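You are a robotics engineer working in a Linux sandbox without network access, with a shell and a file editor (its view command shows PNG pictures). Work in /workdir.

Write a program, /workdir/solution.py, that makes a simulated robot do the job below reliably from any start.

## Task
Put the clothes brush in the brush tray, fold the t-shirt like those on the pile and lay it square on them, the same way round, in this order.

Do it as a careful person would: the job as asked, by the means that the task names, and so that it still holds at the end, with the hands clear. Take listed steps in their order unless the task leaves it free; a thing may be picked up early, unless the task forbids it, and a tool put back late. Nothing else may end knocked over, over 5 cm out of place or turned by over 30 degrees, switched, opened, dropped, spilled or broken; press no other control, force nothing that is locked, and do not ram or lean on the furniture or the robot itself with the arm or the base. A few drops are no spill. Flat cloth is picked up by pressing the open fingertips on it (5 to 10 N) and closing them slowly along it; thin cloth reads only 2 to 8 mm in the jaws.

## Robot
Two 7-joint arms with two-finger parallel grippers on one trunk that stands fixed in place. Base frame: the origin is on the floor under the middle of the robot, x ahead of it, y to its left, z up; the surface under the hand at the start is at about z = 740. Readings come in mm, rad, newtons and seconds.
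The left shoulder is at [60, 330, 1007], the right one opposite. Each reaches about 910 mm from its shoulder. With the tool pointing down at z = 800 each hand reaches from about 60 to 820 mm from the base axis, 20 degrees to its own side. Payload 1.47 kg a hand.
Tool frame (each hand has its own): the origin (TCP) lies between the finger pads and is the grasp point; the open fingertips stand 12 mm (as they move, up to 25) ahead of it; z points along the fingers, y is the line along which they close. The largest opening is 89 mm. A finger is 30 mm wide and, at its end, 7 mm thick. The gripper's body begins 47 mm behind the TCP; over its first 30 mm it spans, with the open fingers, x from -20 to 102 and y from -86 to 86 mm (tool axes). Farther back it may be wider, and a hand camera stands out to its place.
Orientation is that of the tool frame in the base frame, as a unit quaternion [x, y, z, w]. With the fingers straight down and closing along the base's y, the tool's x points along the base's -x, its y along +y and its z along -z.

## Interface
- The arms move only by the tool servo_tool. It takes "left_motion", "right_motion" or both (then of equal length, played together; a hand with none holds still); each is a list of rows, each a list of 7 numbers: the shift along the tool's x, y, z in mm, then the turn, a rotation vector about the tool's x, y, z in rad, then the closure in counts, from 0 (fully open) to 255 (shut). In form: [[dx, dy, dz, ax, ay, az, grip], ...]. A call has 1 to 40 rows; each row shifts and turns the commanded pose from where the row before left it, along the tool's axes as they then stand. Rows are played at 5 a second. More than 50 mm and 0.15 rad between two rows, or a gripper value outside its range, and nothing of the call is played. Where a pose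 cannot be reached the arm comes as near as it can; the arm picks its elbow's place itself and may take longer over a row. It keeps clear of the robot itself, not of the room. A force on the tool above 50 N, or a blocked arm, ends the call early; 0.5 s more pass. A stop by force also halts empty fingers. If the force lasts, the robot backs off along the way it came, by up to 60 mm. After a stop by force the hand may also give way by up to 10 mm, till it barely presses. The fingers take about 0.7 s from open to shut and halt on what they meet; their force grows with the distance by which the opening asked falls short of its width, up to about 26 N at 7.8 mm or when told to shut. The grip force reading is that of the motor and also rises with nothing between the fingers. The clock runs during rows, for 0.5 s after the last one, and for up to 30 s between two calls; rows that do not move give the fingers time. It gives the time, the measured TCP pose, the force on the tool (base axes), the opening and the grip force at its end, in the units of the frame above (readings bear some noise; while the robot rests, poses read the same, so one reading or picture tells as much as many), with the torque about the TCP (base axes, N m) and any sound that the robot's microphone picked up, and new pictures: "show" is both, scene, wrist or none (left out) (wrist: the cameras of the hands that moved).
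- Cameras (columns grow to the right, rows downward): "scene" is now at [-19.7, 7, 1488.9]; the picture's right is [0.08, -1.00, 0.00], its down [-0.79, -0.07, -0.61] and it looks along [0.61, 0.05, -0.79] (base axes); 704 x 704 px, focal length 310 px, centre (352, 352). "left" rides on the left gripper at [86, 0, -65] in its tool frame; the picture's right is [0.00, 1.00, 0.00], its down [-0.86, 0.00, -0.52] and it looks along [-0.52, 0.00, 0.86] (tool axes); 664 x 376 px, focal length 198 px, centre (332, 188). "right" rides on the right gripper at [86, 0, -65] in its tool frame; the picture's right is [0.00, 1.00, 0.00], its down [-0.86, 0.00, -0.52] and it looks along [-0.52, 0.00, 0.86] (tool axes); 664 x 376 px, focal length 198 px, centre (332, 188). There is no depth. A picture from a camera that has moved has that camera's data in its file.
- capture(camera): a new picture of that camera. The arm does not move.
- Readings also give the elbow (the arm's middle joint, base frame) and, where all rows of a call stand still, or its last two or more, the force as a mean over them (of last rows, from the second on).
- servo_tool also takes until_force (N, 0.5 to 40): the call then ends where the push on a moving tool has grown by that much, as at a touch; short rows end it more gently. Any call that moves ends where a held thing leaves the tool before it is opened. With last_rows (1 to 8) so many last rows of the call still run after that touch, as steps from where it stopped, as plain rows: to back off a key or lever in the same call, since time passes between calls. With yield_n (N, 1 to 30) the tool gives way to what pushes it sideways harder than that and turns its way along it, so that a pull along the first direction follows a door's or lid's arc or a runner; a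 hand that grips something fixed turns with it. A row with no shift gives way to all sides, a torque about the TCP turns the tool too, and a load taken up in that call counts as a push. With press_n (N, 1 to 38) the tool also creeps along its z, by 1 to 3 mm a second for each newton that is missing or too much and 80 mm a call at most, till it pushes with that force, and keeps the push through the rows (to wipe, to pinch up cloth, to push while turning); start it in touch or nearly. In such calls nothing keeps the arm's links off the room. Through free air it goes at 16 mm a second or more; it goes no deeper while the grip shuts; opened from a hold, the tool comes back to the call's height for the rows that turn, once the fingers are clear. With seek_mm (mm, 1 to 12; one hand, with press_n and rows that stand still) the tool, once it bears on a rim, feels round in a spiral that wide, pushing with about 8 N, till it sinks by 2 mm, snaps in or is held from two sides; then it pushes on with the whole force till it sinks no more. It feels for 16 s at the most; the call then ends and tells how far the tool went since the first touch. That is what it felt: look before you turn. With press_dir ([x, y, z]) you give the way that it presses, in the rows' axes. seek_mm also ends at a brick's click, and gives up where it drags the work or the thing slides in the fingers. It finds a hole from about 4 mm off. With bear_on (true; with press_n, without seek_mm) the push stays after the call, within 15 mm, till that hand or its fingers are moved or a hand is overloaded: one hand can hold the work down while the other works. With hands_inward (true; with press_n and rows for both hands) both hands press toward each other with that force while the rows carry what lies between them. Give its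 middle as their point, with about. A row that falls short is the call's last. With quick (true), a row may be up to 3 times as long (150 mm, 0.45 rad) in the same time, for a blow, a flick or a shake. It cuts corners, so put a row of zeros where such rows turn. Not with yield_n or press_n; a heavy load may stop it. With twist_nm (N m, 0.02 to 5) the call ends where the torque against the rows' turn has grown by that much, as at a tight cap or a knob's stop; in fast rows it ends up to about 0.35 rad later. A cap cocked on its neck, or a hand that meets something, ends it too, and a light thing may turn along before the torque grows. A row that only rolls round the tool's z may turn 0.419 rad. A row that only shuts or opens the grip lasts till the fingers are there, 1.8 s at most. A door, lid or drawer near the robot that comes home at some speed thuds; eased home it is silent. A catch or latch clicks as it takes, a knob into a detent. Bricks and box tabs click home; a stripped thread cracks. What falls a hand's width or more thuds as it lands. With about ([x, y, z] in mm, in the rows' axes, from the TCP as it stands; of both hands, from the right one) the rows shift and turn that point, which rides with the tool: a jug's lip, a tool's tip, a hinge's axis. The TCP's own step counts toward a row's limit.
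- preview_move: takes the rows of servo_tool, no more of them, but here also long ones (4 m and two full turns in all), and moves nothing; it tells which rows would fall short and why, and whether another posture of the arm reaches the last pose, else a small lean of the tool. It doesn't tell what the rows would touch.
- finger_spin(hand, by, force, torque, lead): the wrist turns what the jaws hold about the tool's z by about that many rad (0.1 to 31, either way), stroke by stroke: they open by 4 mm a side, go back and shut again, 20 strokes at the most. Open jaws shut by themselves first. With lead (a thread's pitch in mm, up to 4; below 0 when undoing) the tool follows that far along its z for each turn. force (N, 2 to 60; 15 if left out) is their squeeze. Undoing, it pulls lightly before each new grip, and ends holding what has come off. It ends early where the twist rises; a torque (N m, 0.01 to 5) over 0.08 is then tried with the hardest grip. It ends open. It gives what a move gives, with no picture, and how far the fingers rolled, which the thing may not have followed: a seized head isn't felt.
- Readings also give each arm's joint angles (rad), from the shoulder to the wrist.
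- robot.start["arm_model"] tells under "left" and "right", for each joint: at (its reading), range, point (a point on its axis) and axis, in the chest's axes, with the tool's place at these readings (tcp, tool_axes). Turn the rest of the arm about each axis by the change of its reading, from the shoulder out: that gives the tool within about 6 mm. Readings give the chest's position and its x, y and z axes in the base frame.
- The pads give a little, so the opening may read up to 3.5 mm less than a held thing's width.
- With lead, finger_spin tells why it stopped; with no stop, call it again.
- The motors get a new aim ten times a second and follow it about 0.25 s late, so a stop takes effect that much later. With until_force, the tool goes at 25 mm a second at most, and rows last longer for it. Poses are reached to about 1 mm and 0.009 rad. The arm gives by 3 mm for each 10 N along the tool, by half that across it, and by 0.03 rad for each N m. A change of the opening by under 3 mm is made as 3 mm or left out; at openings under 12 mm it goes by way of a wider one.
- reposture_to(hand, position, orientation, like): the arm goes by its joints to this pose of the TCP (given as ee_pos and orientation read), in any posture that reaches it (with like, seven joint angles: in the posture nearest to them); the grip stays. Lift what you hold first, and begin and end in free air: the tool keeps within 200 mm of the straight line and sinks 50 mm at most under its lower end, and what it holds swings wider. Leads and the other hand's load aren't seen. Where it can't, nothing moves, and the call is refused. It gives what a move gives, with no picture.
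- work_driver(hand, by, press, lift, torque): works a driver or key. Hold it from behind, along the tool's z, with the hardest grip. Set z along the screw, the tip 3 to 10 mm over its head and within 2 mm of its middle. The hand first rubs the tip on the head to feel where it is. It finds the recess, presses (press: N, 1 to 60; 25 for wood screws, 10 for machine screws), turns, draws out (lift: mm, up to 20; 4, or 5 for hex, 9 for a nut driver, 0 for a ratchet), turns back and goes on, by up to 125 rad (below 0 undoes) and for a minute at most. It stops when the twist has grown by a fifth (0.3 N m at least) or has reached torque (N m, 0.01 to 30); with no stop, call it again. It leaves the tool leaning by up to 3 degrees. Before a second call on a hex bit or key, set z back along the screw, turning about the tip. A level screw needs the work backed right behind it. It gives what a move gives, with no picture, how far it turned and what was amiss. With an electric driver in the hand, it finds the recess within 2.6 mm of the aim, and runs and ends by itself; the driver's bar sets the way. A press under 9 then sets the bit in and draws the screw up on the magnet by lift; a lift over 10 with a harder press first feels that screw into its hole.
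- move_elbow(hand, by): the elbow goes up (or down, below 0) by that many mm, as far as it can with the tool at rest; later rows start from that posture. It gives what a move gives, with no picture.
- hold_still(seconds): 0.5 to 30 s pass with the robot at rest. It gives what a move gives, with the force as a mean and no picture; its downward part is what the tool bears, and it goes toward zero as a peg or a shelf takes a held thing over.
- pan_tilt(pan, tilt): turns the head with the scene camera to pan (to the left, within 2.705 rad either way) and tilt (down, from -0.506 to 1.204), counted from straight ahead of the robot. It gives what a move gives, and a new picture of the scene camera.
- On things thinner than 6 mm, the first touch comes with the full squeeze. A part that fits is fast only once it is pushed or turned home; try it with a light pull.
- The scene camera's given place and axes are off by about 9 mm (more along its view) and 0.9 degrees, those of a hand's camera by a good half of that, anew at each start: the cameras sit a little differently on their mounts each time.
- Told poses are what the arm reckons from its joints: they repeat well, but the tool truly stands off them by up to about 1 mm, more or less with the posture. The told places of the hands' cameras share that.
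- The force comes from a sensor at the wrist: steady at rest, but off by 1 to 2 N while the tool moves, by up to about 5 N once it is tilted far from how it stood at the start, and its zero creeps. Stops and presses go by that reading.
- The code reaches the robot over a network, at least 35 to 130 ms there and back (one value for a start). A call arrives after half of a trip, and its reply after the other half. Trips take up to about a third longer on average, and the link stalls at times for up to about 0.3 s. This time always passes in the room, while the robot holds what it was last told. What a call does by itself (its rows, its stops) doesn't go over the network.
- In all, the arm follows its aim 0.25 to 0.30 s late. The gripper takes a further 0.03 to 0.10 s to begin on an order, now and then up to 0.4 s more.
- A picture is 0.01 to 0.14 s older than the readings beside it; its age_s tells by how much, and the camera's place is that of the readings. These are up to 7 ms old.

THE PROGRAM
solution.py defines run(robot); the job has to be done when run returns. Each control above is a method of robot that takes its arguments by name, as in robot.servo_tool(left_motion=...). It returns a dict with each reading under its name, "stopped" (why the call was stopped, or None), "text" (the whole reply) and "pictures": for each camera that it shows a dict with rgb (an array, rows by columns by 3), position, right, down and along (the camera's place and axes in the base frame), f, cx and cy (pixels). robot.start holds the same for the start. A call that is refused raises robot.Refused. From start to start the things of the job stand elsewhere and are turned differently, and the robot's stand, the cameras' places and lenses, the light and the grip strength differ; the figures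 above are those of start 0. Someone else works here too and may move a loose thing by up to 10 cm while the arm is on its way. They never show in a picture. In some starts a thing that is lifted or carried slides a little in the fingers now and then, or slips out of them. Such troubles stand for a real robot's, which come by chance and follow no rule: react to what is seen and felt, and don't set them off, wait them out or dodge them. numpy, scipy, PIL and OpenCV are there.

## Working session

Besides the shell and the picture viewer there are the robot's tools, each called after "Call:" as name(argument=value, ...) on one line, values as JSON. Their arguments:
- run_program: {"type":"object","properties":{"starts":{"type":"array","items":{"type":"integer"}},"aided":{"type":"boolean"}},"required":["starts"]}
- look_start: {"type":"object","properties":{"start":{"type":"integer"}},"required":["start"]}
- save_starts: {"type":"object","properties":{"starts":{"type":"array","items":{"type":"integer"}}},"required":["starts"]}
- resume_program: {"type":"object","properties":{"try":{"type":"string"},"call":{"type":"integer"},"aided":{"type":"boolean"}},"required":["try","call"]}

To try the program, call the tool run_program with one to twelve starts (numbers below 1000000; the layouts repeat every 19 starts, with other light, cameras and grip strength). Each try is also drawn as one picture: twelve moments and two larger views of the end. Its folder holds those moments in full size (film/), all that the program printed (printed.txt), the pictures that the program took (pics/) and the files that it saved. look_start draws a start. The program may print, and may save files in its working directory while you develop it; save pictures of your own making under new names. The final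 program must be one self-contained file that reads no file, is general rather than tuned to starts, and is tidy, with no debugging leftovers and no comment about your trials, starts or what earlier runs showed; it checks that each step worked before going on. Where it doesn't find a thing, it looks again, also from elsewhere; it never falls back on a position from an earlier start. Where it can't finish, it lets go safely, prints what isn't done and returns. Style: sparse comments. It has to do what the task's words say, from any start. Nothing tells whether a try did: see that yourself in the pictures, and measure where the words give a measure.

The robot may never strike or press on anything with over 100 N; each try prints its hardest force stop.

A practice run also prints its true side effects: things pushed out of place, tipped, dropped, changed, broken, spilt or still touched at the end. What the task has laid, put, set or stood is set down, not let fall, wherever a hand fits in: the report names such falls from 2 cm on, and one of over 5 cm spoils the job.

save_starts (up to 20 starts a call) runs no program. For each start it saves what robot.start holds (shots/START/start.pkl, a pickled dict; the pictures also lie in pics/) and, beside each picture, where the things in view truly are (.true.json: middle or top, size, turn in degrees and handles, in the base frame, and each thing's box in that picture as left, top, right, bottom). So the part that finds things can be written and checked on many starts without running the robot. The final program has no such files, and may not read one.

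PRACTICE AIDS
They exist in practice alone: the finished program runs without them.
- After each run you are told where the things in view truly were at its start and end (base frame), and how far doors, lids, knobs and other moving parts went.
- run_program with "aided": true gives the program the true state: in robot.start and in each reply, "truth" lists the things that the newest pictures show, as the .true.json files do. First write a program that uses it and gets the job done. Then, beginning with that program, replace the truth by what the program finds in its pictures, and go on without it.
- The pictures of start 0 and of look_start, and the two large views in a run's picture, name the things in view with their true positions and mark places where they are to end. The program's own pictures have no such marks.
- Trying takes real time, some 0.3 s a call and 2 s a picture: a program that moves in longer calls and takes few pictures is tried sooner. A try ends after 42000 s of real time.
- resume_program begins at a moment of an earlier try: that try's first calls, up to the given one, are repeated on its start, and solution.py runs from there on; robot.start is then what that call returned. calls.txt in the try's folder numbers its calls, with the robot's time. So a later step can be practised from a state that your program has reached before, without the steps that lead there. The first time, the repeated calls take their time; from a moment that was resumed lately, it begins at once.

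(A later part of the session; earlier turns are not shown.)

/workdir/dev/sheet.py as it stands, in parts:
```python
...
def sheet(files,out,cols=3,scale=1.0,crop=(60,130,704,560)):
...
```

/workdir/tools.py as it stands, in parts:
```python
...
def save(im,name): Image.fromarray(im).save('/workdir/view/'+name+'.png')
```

View /workdir/view/tops.png

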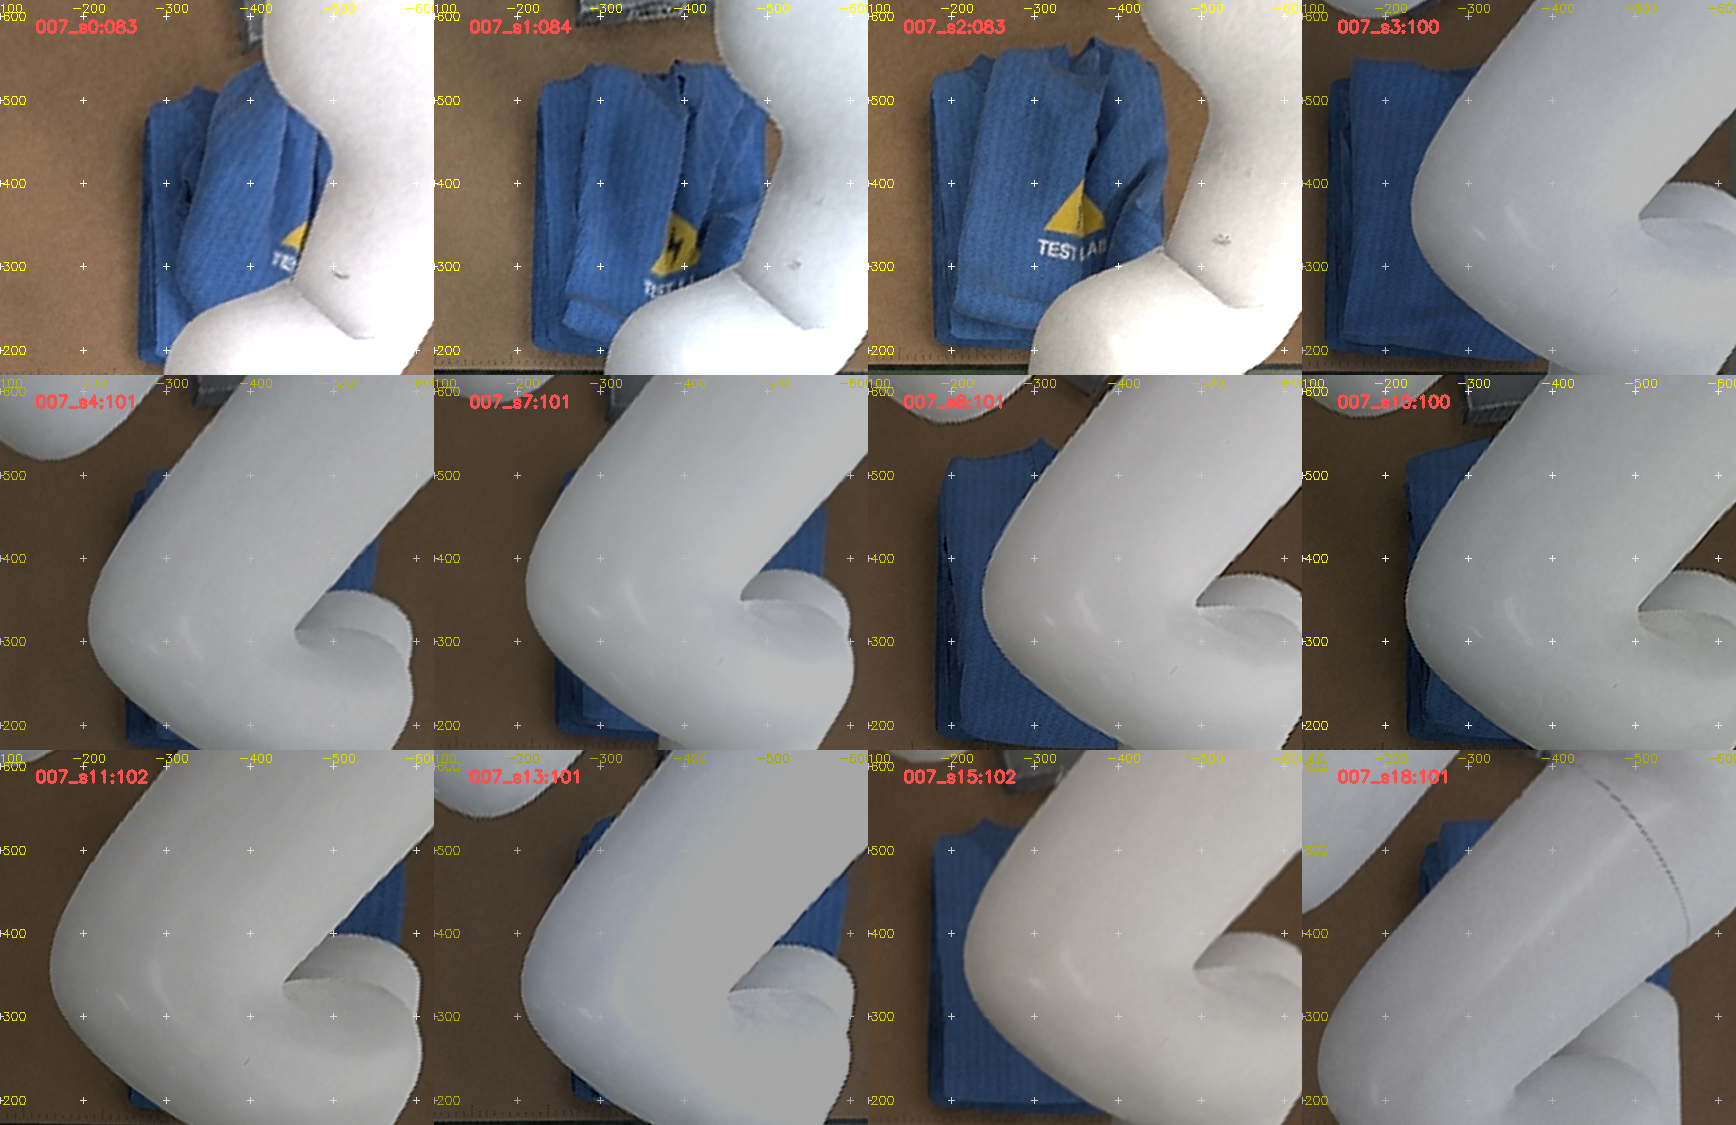

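```bash
cd /workdir; ls; ls dev runs; cat dev/lib.py
```

```text
dev
pics
runs
shots
solution.py
start0
tools.py
view
dev:
e1.py
e2.py
e3.py
e4.py
e5.py
kin.py
lib.py
sheet.py
tops.py

runs:
002_start0
003_start0
004_start0
004_start14
005_start0
005_start1
005_start10
005_start11
005_start13
005_start15
005_start18
005_start2
005_start3
005_start4
005_start7
005_start8
006_start0
006_start1
006_start2
006_start3
006_start4
007_start0
007_start1
007_start10
007_start11
007_start13
007_start15
007_start18
007_start2
007_start3
007_start4
007_start7
007_start8
import time
import numpy as np
from scipy.spatial.transform import Rotation as Rot, Slerp
import builtins
def print(*a,**k):
    k.pop('flush',None)
    with open('log.txt','a') as f: builtins.print(*a,file=f,**k)
say=builtins.print
DOWN=np.diag([1.,-1,-1])
def pose(yaw=0,lean=0,toward=0):
    t=np.radians(toward)
    return Rot.from_rotvec(np.radians(lean)*np.array([np.sin(t),-np.cos(t),0])).as_matrix()@Rot.from_euler('z',yaw,degrees=True).as_matrix()@DOWN
def counts(w): return float(np.clip(255*(1-w/89),0,255))
class Bot:
    def __init__(s,robot):
        s.r=robot; s.st=dict(robot.start); s.t0=time.time()
        s.grip={h:(255. if s.st[h+'_grip_width']<15 else counts(s.st[h+'_grip_width'])) for h in('left','right')}
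    def p(s,h): return np.array(s.st[h+'_ee_pos'],float)
    def R(s,h): return Rot.from_quat(s.st[h+'_orientation']).as_matrix()
    def log(s,tag,o,hs=('left','right')):
        s.st.update(o)
        print(f"[{time.time()-s.t0:.0f}s clk {o.get('clock')}] {tag} stop={o.get('stopped')}",*[f"\n    {h} p={o[h+'_ee_pos']} F={o[h+'_wrist_force']} w={o[h+'_grip_width']} g={o[h+'_gripper_force']}" for h in hs if h+'_ee_pos' in o],flush=True)
        extra=[l for l in o['text'].split('\n') if not l.startswith(('left_','right_','clock','chest','head')) and 'joints allow' not in l]
        if extra: print('    TEXT',extra)
        return o
    def play(s,paths,tag='',**kw):
        """paths: hand -> list of (p,R,grip), one per row"""
        n=max(len(v) for v in paths.values())
        for i in range(0,n,40):
            args={}
            for h,v in paths.items():
                v=(v+[v[-1]]*n)[:n][i:i+40]
                p,R=(s.p(h),s.R(h)) if i==0 else (paths[h]+[paths[h][-1]]*n)[i-1][:2]; rows=[]
                for q,Q,g in v:
                    rows.append([*map(float,R.T@(q-p)),*map(float,Rot.from_matrix(R.T@Q).as_rotvec()),float(g)])
                    p,R=q,Q
                args[h+'_motion']=rows; s.grip[h]=v[-1][2]
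            k=dict(kw)
            if i+40<n: k.pop('show',None)
            o=s.log(tag,s.r.servo_tool(**args,**k),list(paths))
            if o['stopped']: break
        return o
    def go(s,tag='',step=45,turn=.13,rows=1,hold=0,**kw):
        """left=/right= lists of waypoints (p,R,grip), None keeps the last"""
        way={h:kw.pop(h) for h in('left','right') if h in kw}
        way={h:([w] if isinstance(w,tuple) else w) for h,w in way.items()}
        cur={h:(s.p(h),s.R(h),s.grip[h]) for h in way}; paths={h:[] for h in way}
        for k in range(max(len(w) for w in way.values())):
            nxt={}
            for h,w in way.items():
                t=(tuple(w[k])+(None,None))[:3] if k<len(w) else (None,)*3
                nxt[h]=tuple(c if x is None else (np.array(x,float) if j<2 else x) for j,(c,x) in enumerate(zip(cur[h],t)))
            n=rows
            for h in way:
                n=max(n,int(np.ceil(np.linalg.norm(nxt[h][0]-cur[h][0])/step)),int(np.ceil(Rot.from_matrix(cur[h][1].T@nxt[h][1]).magnitude()/turn)))
            for h in way:
                rv=Rot.from_matrix(cur[h][1].T@nxt[h][1]).as_rotvec()
                for i in range(1,n+1):
                    f=i/n
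                    paths[h].append((cur[h][0]+f*(nxt[h][0]-cur[h][0]),cur[h][1]@Rot.from_rotvec(f*rv).as_matrix(),cur[h][2]+f*(nxt[h][2]-cur[h][2])))
            cur=nxt
        for h in way: paths[h]+=[paths[h][-1]]*hold
        return s.play(paths,tag,**kw)
    def snap(s,cam):
        o=s.r.capture(camera=cam)
        if 'truth' in o:
            for t in o['truth']:
                if t['name']=='blue t-shirt': print('    TRUTH',{k:v for k,v in t.items() if k not in('name','box')})
        return o['pictures'][cam]
def look_R(cam_pos,target):
    """tool pose whose hand camera at cam_pos looks at target, upside down picture, returns (p,R)"""
    a=np.array(target,float)-cam_pos; a/=np.linalg.norm(a)
    r=np.cross([0,0,1.],a); r/=np.linalg.norm(r); d=np.cross(a,r)
    C=np.array([[0,1,0],[-.8545,0,-.5194],[-.5194,0,.8545]]).T
    R=np.array([r,d,a]).T@C.T
    R=Rot.from_matrix(R).as_matrix()
    return np.array(cam_pos)-R@[86,0,-65],R
def truth(o,name):
    return next((t for t in o.get('truth',[]) if t['name']==name),None)
def home(b):
    for h,s in(('left',1),('right',-1)):
        b.log('home',b.r.reposture_to(hand=h,position=[400,s*330,1000],orientation=Rot.from_matrix(pose(0)).as_quat().tolist(),like=[0,-.4,0,2.2,0,1.3,0]),[h])
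        print(b.st[h+'_joint angles'],b.st[h+'_elbow'])
STARTS= {309.9: 0, 287.7: 1, 346.1: 2, 361.0: 3, 336.2: 4, 341.5: 5, 295.0: 6, 361.1: 7, 315.6: 8, 358.1: 9, 346.9: 10, 343.0: 11, 302.1: 12, 309.7: 13, 279.0: 14, 301.6: 15, 338.1: 16, 316.1: 17, 365.5: 18}
def ext(w): return np.sqrt(55**2-(w/2-9)**2)-30
def tcp(tip,R,w=4): return np.array(tip,float)-ext(w)*R[:,2]+[0,0,15*abs(R[2,0])]
def tip_of(b,h,w=4):
    R=b.R(h); return b.p(h)+ext(w)*R[:,2]-[0,0,15*abs(R[2,0])]
def park(b):
    b.go('park',left=([330,520,1000],pose(30),0),right=([330,-520,1000],pose(-30),0))
def pinch(b,spots,w0,d,fix=1.0,n=6,force=6,z=742,order=None):
    """spots: hand -> (edge xy, outward xy, R); the inner finger stands d inside the edge"""
    over={};down={};shut={}
    for h,(e,o,R) in spots.items():
        e,o=np.r_[e,z].astype(float),np.r_[o,0].astype(float)
        p=tcp(e+o*(w0/2-d),R,w0)
        over[h]=(p+[0,0,45],R,counts(w0)); down[h]=(p-[0,0,.5],); shut[h]=-o*(w0/2-3)*fix
    for h in (order or []): b.go('over',**{h:over[h]})
    if not order: b.go('over',**over)
    b.go('down',step=15,**down)
    b.go('shut',rows=n,hold=3,press_n=force,**{h:(b.p(h)+shut[h],None,255) for h in spots})
def release(b,dirs,w=45,sweep=35):
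    way={}
    for h,u in dirs.items():
        u=np.r_[u,0].astype(float); p=b.p(h)
        way[h]=[(p+u*(w/2-4)-[0,0,2],None,counts(w)),(p+u*(w/2+sweep)+[0,0,0],),(p+u*(w/2+sweep+5)+[0,0,70],)]
    b.go('release',rows=3,**way)
def side_fold(b,s,yc,yce,V):
    far,near=('left','right') if s>0 else ('right','left')
    d=V['d']; ang=29
    o=np.array([-np.sin(np.radians(ang)),s*np.cos(np.radians(ang))])
    e=np.array([198+509,yc+s*355.])
    b.go('clear',**{far:([450,s*330,950],pose(0)),near:([400,-s*250,950],pose(0))})
    pinch(b,{far:(e,o,pose(s*ang,12,s*ang)),near:([198+35,yc+s*249.],[0,s],pose(0))},V['w0'],d,V.get('fix',1),force=V.get('force',6),order=[far,near])
    b.snap(far); b.snap(near)
    mat={far:e-o*d,near:np.array([233,yc+s*(249.-d)])}
    way={far:[],near:[]}
    drag=yce-yc; a0=0
    if abs(drag)>5:
        for h in way:
            R=b.R(h); way[h]+=[(tcp([mat[h][0],mat[h][1]+s*5,742+50],R),R),(tcp([mat[h][0],mat[h][1]+drag-s*20,742+70],R),R)]
        b.go('drag',step=30,**way); b.snap('scene'); way={far:[],near:[]}; a0=3
    for a in np.linspace(0,np.pi,11)[1+a0:]:
        for h in way:
            L=s*(mat[h][1]-yc)-143
            y=yce+s*(143+L*np.cos(a)+V.get('allow',8)*a/np.pi)
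            z=742+.9*L*(.55*np.sin(a)+.45*(1-abs(np.cos(a))))+14*a/np.pi
            hd=s*ang*np.cos(a)
            R=pose(hd,12+15*np.sin(a)+(18 if s<0 else 0)*a/np.pi,hd) if h==far else pose(0)
            way[h].append((tcp([mat[h][0],y,z],R),R))
    b.go('arc',step=45,**way)
    b.snap(far); b.snap(near)
    release(b,{far:[o[0],-o[1]],near:[0,-s]},sweep=V.get('sweep',35))
    b.go('back',**{near:(b.p(near)+[30,-s*250,30],),far:(b.p(far)+[-60,s*40,60],)})
    park(b); b.snap('scene')
def unit(deg): return np.array([np.cos(np.radians(deg)),np.sin(np.radians(deg))])
def ori(frame,hd,pitch=0,side=0):
    """heading hd relative to frame; fingers lean by pitch toward frame dir and by side toward its left"""
    return Rot.from_euler('z',frame,degrees=True).as_matrix()@Rot.from_euler('y',-pitch,degrees=True).as_matrix()@Rot.from_euler('x',side,degrees=True).as_matrix()@pose(hd)
def shirt(b):
    t=truth(b.r.capture(camera='scene'),'blue t-shirt'); print('    TRUTH',t); return t
def hem_fold(b,V):
    t=shirt(b); C=np.array(t['corners'])[:,:2]; C=C[np.argsort(C[:,0])][:2]; m=C.mean(0)
    d=V.get('hd',35); v=V.get('hv',95)
    b.go('clear',left=([330,m[1]+200,900],pose(80)),right=([330,m[1]-200,900],pose(-80)))
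    sp={h:([m[0],m[1]+s*v],[-1,0],pose(90*s)) for h,s in(('left',1),('right',-1))}
    pinch(b,sp,V.get('hw',55),d,z=745)
    b.snap('left'); b.snap('right')
    b.go('lift',step=35,**{h:(tcp([m[0]+d+10,sp[h][0][1],742+350],b.R(h)),) for h in sp})
    b.snap('left'); t=shirt(b)
    neck=np.array(t['neck'][:2]); end=neck[0]-10-d; L=335-d; dy=neck[1]-m[1]
    way={h:[] for h in sp}
    for a in np.linspace(np.pi/2,np.pi,6):
        for h in sp:
            z=742+.95*L*(.45*np.sin(a)+.55*(1-abs(np.cos(a))))+22*a/np.pi
            way[h].append((tcp([end-L-L*np.cos(a),sp[h][0][1]+dy,z],b.R(h)),))
    b.go('arc',step=40,**way)
    b.snap('left'); b.snap('right')
    release(b,{h:[1,0] for h in sp})
    park(b); return shirt(b)
def frame(t):
    C=np.array(t['corners'])[:,:2]; n=np.array(t['neck'][:2])
    C=C[np.argsort(-np.linalg.norm(C-n,axis=1))][:2]; F=C.mean(0)
    e=C[0]-C[1]; a=np.array([-e[1],e[0]])/np.linalg.norm(e); a*=np.sign(a@(n-F))
    return F,np.degrees(np.arctan2(a[1],a[0])),(n-F)@a+22
def turn(b,t,V):
    F,ang,L=frame(t); a=unit(ang); bb=unit(ang+90); c=F+a*L/2; th=V['theta']; c2=np.array([470,130.])
    if V['turn']=='press':
        rel={'left':(115,70),'right':(-130,-70)}; w=V.get('tw',60)
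        b.go('over',**{h:(tcp([*(c+a*u+bb*v),790],pose(0),w),pose(ang-60),counts(w)) for h,(u,v) in rel.items()})
        b.go('down',step=15,**{h:(b.p(h)-[0,0,33],) for h in rel})
        b.go('press',rows=5,press_n=V['tf'],**{h:(None,) for h in rel}); kw=dict(press_n=V['tf']); h0={h:-60 for h in rel}
    else:
        pinch(b,{'left':(c+a*(L/2-35)+bb*95,a,pose(ang-90)),'right':(F-bb*70,-a,pose(ang-90))},70,45,z=750)
        b.go('up',**{h:(b.p(h)+[0,0,12],) for h in('left','right')}); kw={}; h0={h:-90 for h in('left','right')}
    b.snap('left'); b.snap('right')
    P={h:b.p(h) for h in h0}; way={h:[] for h in h0}
    for f in np.linspace(0,1,21)[1:]:
        Q=Rot.from_euler('z',th*f,degrees=True).as_matrix(); g=min(1,f*2.5)
        for h in h0: way[h].append((np.r_[c+(c2-c)*g,0]+Q@(P[h]-np.r_[c,0]),pose(ang+h0[h]+th*f)))
    b.go('turn',**way,**kw)
    b.snap('left'); b.snap('right')
    if V['turn']=='press': b.go('up',**{h:(b.p(h)+[0,0,90],) for h in h0})
    else: release(b,{'left':unit(ang+th),'right':-unit(ang+th)},sweep=20)
    park(b); return shirt(b)
def transfer(b,t,pile,V):
    F,ang,L=frame(t); n=(ang+180+270)%360-270; d=V.get('fd',40); one=V['turn']=='one'
    if one: hands={'right':(0,90,0)}
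    else: hands={'left':(110,-90,-25),'right':(-105,90,10)}
    if one: n=(ang+180+270)%360-270; b.go('pre',right=([400,-100,900],pose(-20)))
    if one: n=ang+180; hands={'right':(0,-90,0)}
    else: b.go('pre',left=([*(F+unit(n+90)*170),950],ori(n*.8,-90)),right=([*(F-unit(n+90)*170),950],ori(n,90)))
    pinch(b,{h:(F+unit(n+90)*v,unit(n),ori(n,hd,0,sd)) for h,(v,hd,sd) in hands.items()},d+25,d,z=748)
    for h in hands: b.snap(h)
    H=L-d; G=F-unit(n)*d; top=779
    def at(G,z,n,pitch): return {h:(tcp([*(G+unit(n+90)*v),z],ori(n,hd,pitch[h=='right'],sd)),ori(n,hd,pitch[h=='right'],sd)) for h,(v,hd,sd) in hands.items()}
    pl=np.array(pile['centre'][:2]); pa=pile['yaw']+90
    E=pl-unit(pa)*(186-d); over=V.get('over',0)
    G1=G-unit(n)*(H*.5); zh=top+H+15
    W=[at(G-unit(n)*H*.25,742+H*.45,n,(0,0)),at(G1,742+H*.9,n,(0,0)),at(G1,zh,n,(0,0))]
    b.go('lift',step=35,**{h:[w[h] for w in W] for h in hands}); shirt(b)
    G2=E+unit(pa)*(H+over)
    W=[at(G1+(G2-G1)*f,zh,n+(pa-n)*min(1,f*1.25),(35*f,10*f)) for f in np.linspace(0,1,21)[1:]]
    b.go('carry',hold=3,**{h:[w[h] for w in W] for h in hands}); shirt(b)
    for h in hands: b.snap(h)
    W=[at(E+unit(pa)*(H+over)*f,top+16+(zh-top-16)*(f**1.15),pa,(35*f-10*(1-f),10*f-20*(1-f))) for f in np.linspace(1,0,15)[1:]]
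    b.go('lay',**{h:[w[h] for w in W] for h in hands}); shirt(b)
    for h in hands: b.snap(h)
    release(b,{h:-unit(pa) for h in hands},sweep=V.get('fsweep',25))
    b.go('away',**{h:(b.p(h)+[120,0,100],) for h in hands})
    if not one: b.go('away',left=([400,100,1000],pose(-30)))
    b.go('away',left=([400,330,1000],pose(0)),right=([450,-100,1000],pose(0)))
    b.go('park',right=([420,150,1000],pose(30),0),left=([330,520,1000],pose(0),0))
    b.r.pan_tilt(pan=-.6,tilt=1.0)
    return shirt(b)
```

```bash
cd /workdir; cat dev/e5.py; cat tools.py; cat dev/tops.py; cat dev/sheet.py
```

```text
VAR={0:dict(turn='one',fd=35,over=40),1:dict(turn='one',fd=50,over=40,hd=45,hw=65),2:dict(turn='one',fd=65,over=60),
     3:dict(turn='press',theta=120,tf=3),4:dict(turn='press',theta=120,tf=6,hd=45,hw=65),7:dict(turn='press',theta=135,tf=2,tw=85,fd=50),
     8:dict(turn='press',theta=120,tf=4,tw=20,fd=32),10:dict(turn='press',theta=135,tf=4,hv=110),
     13:dict(turn='pinch',theta=120),15:dict(turn='pinch',theta=120,hd=28,hw=50,fd=50),11:dict(turn='pinch',theta=135,hv=80),18:dict(turn='pinch',theta=110,fd=32)}
def run(robot):
    S=STARTS[round(robot.start['pictures']['scene']['f'],1)]; V=VAR[S]; print(S,V,time.time())
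    b=Bot(robot); yc=truth(robot.start,'blue t-shirt')['centre'][1]
    pile=max((t for t in robot.start['truth'] if t['name'].startswith('folded')),key=lambda t:t['centre'][2])
    home(b)
    yce=max(20,yc-170); W=dict(w0=60,d=32,allow=14)
    side_fold(b,-1,yc,yce,W)
    y2=shirt(b)['own_corners'][1][1]-249
    side_fold(b,1,y2,y2,W)
    t=hem_fold(b,V)
    if V['turn']!='one': t=turn(b,t,V)
    transfer(b,t,pile,V)
import numpy as np, cv2, json, pickle
from PIL import Image
def load(path):
    c=json.load(open(path+'.json'))
    c={k:(np.array(v,float) if isinstance(v,list) else v) for k,v in c.items()}
    c['rgb']=np.array(Image.open(path+'.png').convert('RGB'))
    return c
def project(c,P):
    d=np.asarray(P,float)-c['position']
    z=d@c['along']
    return np.stack([c['cx']+c['f']*(d@c['right'])/z,c['cy']+c['f']*(d@c['down'])/z],-1),z
def top(c,z=742,x=(100,1100),y=(-800,900),s=1.0,grid=True):
    xs=np.arange(x[1],x[0],-s); ys=np.arange(y[1],y[0],-s)
    X,Y=np.meshgrid(xs,ys,indexing='ij')
    uv,d=project(c,np.stack([X,Y,np.full_like(X,z)],-1))
    uv[d<=0]=-10
    im=cv2.remap(c['rgb'],(uv[...,0]-.5).astype('f4'),(uv[...,1]-.5).astype('f4'),cv2.INTER_CUBIC)
    if grid:
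        for gx in range(int(np.ceil(x[0]/100))*100,x[1]+1,100):
            for gy in range(int(np.ceil(y[0]/100))*100,y[1]+1,100):
                p=(int((y[1]-gy)/s),int((x[1]-gx)/s))
                cv2.drawMarker(im,p,(255,255,255),cv2.MARKER_CROSS,7,1)
            cv2.putText(im,str(gx),(2,int((x[1]-gx)/s)+4),0,.4,(255,255,0),1)
        for gy in range(int(np.ceil(y[0]/100))*100,y[1]+1,100):
            cv2.putText(im,str(gy),(int((y[1]-gy)/s)-12,12),0,.4,(255,255,0),1)
    return im
def save(im,name): Image.fromarray(im).save('/workdir/view/'+name+'.png')
import sys,glob,os
sys.path.insert(0,'/workdir')
from tools import *
run=sys.argv[1]; idx=[int(i) for i in sys.argv[2].split(',')]
x=eval(os.environ.get('X','(150,950)')); y=eval(os.environ.get('Y','(-200,250)')); s=float(os.environ.get('S',1.5)); cols=int(os.environ.get('cols',6)); z=float(os.environ.get('Z',748))
ims=[]
for d in sorted(sum([glob.glob(f'/workdir/runs/{r}*') for r in run.split(',')],[]),key=lambda d:(d.split('/')[-1][:3],int(d.split('start')[-1].split('_')[0]))):
    fs=sorted(glob.glob(d+'/pics/*_scene.png'))
    for i in idx:
        try: f=fs[i]
        except IndexError: continue
        im=top(load(f[:-4]),z,x,y,s)
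        im=np.clip(im*(130/np.median(im[...,2]))**.7,0,255).astype('u1')
        cv2.putText(im,d.split('/')[-1].replace('start','s')+':'+os.path.basename(f)[:3],(35,32),0,.55,(255,80,80),2); ims.append(im)
while len(ims)%cols: ims.append(ims[0]*0)
save(np.vstack([np.hstack(ims[i:i+cols]) for i in range(0,len(ims),cols)]),'tops')
import sys,glob,os
from PIL import Image,ImageDraw
def sheet(files,out,cols=3,scale=1.0,crop=(60,130,704,560)):
    ims=[]
    for f in files:
        im=Image.open(f).convert('RGB')
        if im.size==(704,704): im=im.crop((20,150,684,526))
        elif 'flip' in os.environ: im=im.rotate(180)
        im=im.resize((int(664*scale),int(376*scale)),Image.LANCZOS)
        ImageDraw.Draw(im).text((4,4),os.path.basename(f)[:-4],fill=(255,0,0)); ims.append(im)
    w,h=ims[0].size
    W=Image.new('RGB',(w*cols,h*((len(ims)+cols-1)//cols)))
    for i,im in enumerate(ims): W.paste(im,((i%cols)*w,(i//cols)*h))
    W.save(out)
if __name__=='__main__':
    run=sorted(glob.glob(f'/workdir/runs/{sys.argv[1]}*'))[-1]
    fs=[f for f in sorted(glob.glob(run+'/pics/*.png')) if not os.path.basename(f).startswith('000')]
    if len(sys.argv)>2: fs=[f for f in fs if any(k in os.path.basename(f) for k in sys.argv[2].split(','))]
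    sheet(fs,'/workdir/view/sheet.png',int(os.environ.get('cols',3)),float(os.environ.get('scale',.85)))
```

```bash
cd /workdir; for s in 3 4 7 8 10 11 13 15 18; do echo s$s; ls runs/007_start$s/pics/*scene.png | xargs -n1 basename | cut -c1-3 | tr '\n' ' '; echo; done; X="(150,950)" Y="(-200,400)" S=1.6 cols=5 python dev/tops.py 007 7; cp view/tops.png view/t7.png;  X="(150,850)" Y="(-250,450)" S=1.8 cols=5 python dev/tops.py 007 8
```

```text
s3
000 014 023 024 041 042 053 060 074 084 086 090 099 100 
s4
000 014 023 024 042 043 054 061 075 085 087 091 100 101 
s7
000 014 023 024 042 043 054 061 075 085 087 091 100 101 
s8
000 014 023 024 042 043 054 061 075 085 087 091 100 101 
s10
000 014 023 024 041 042 053 060 074 084 086 090 099 100 
s11
000 014 023 024 042 043 054 061 076 086 088 092 101 102 
s13
000 014 023 024 041 042 053 060 075 085 087 091 100 101 
s15
000 014 023 024 042 043 054 061 076 086 088 092 101 102 
s18
000 014 023 024 041 042 053 060 075 085 087 091 100 101 
```

View /workdir/view/t7.png

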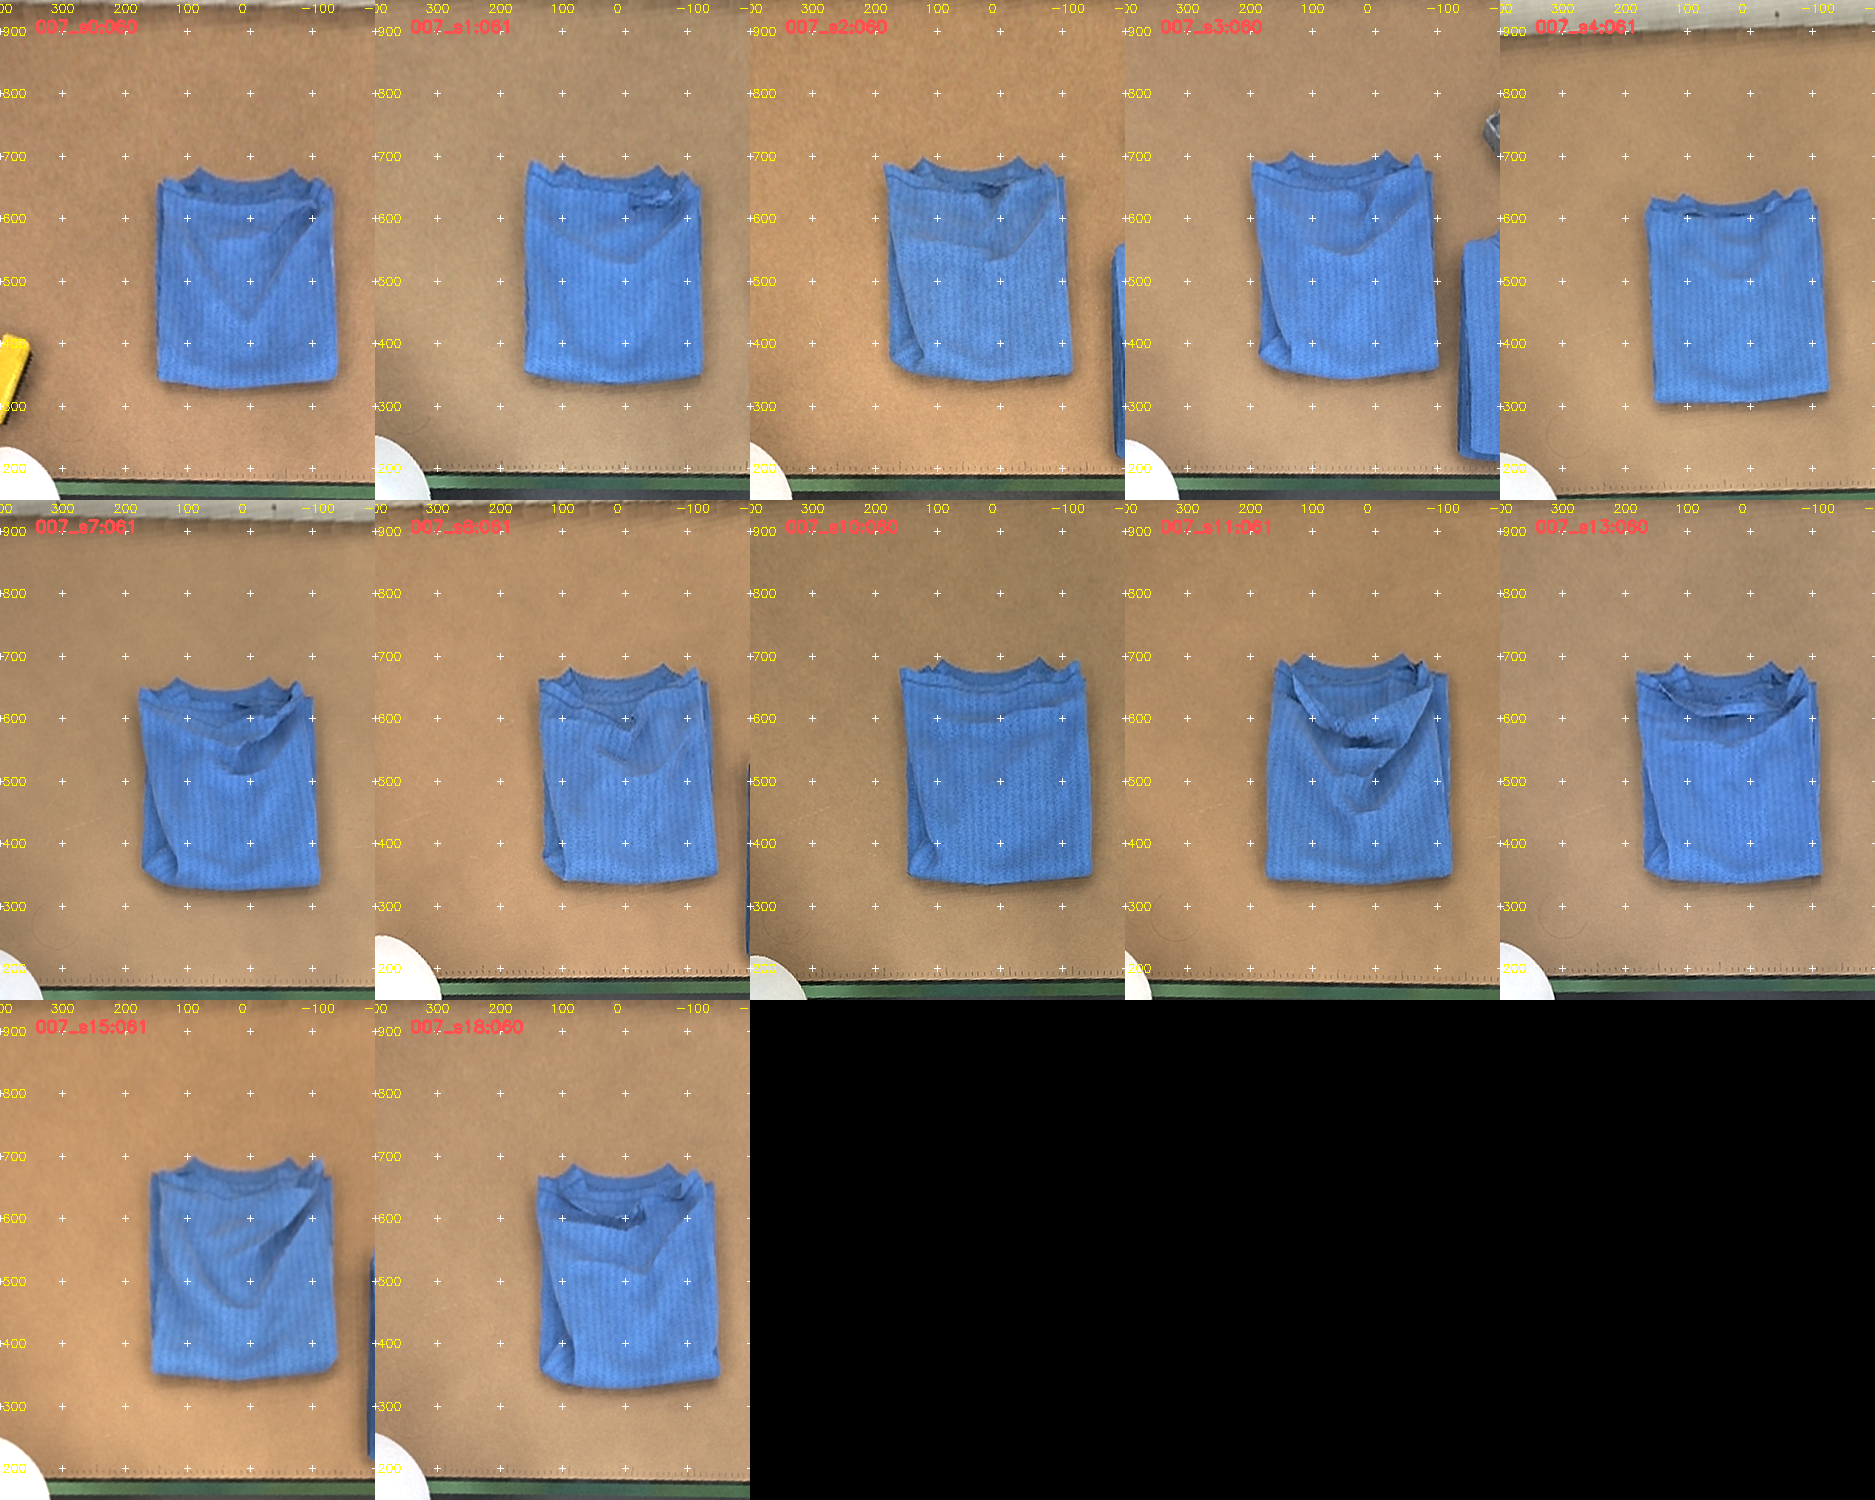

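View /workdir/view/tops.png

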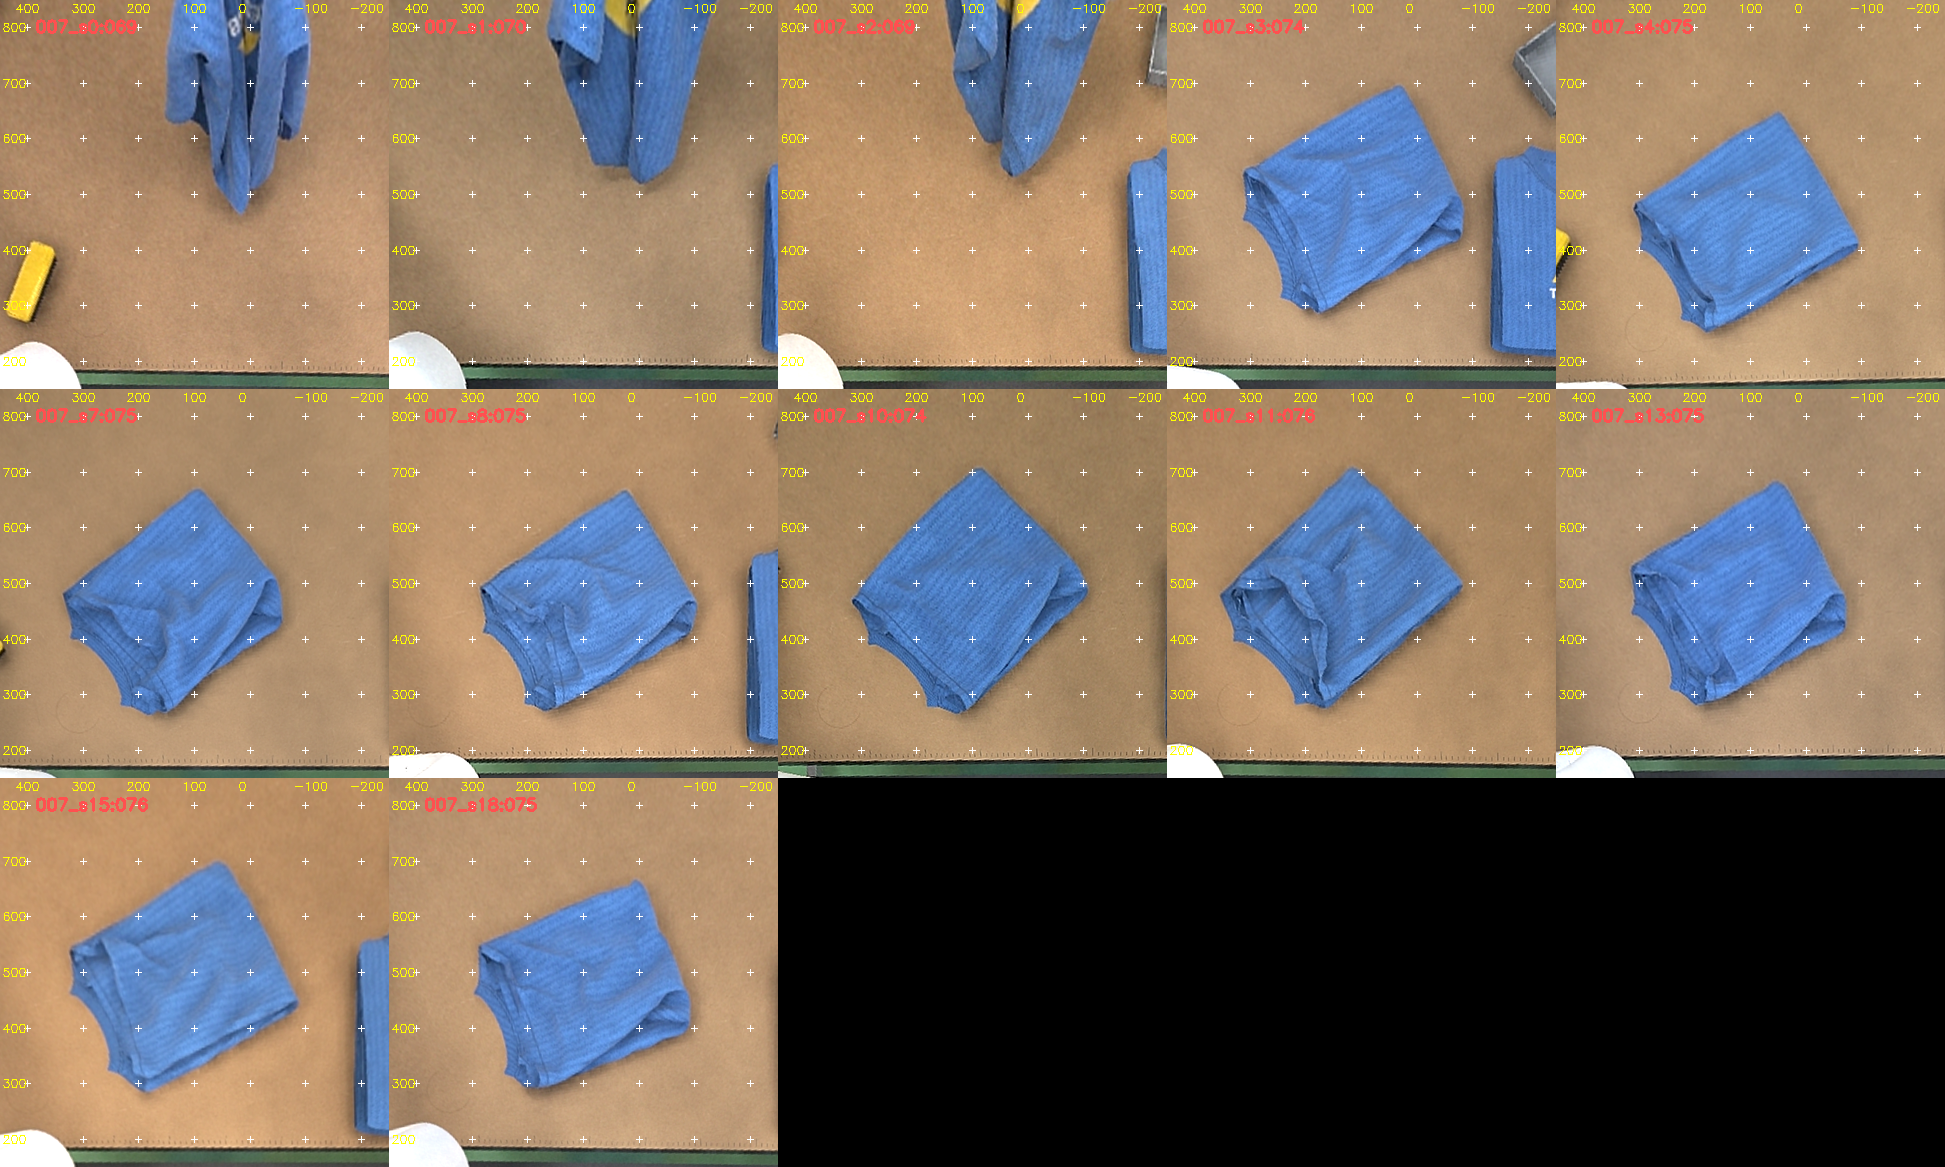

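```bash
cd /workdir; python - <<'E'
import sys,glob
sys.path.insert(0,'dev')
from PIL import Image,ImageDraw
rows=[]
for s in (10,11,4,7):
    fs=sorted(glob.glob(f'runs/007_start{s}/pics/*_scene.png'))
    rows.append([fs[i] for i in (9,10,11,13)])
W=Image.new('RGB',(4*480,4*480))
for r,row in enumerate(rows):
    for c,f in enumerate(row):
        im=Image.open(f).convert('RGB').crop((150,100,704,654)).resize((480,480),Image.LANCZOS)
        ImageDraw.Draw(im).text((4,4),f[5:],fill=(255,0,0)); W.paste(im,(c*480,r*480))
W.save('view/sheet.png')
E
```

```text
(no output)
```

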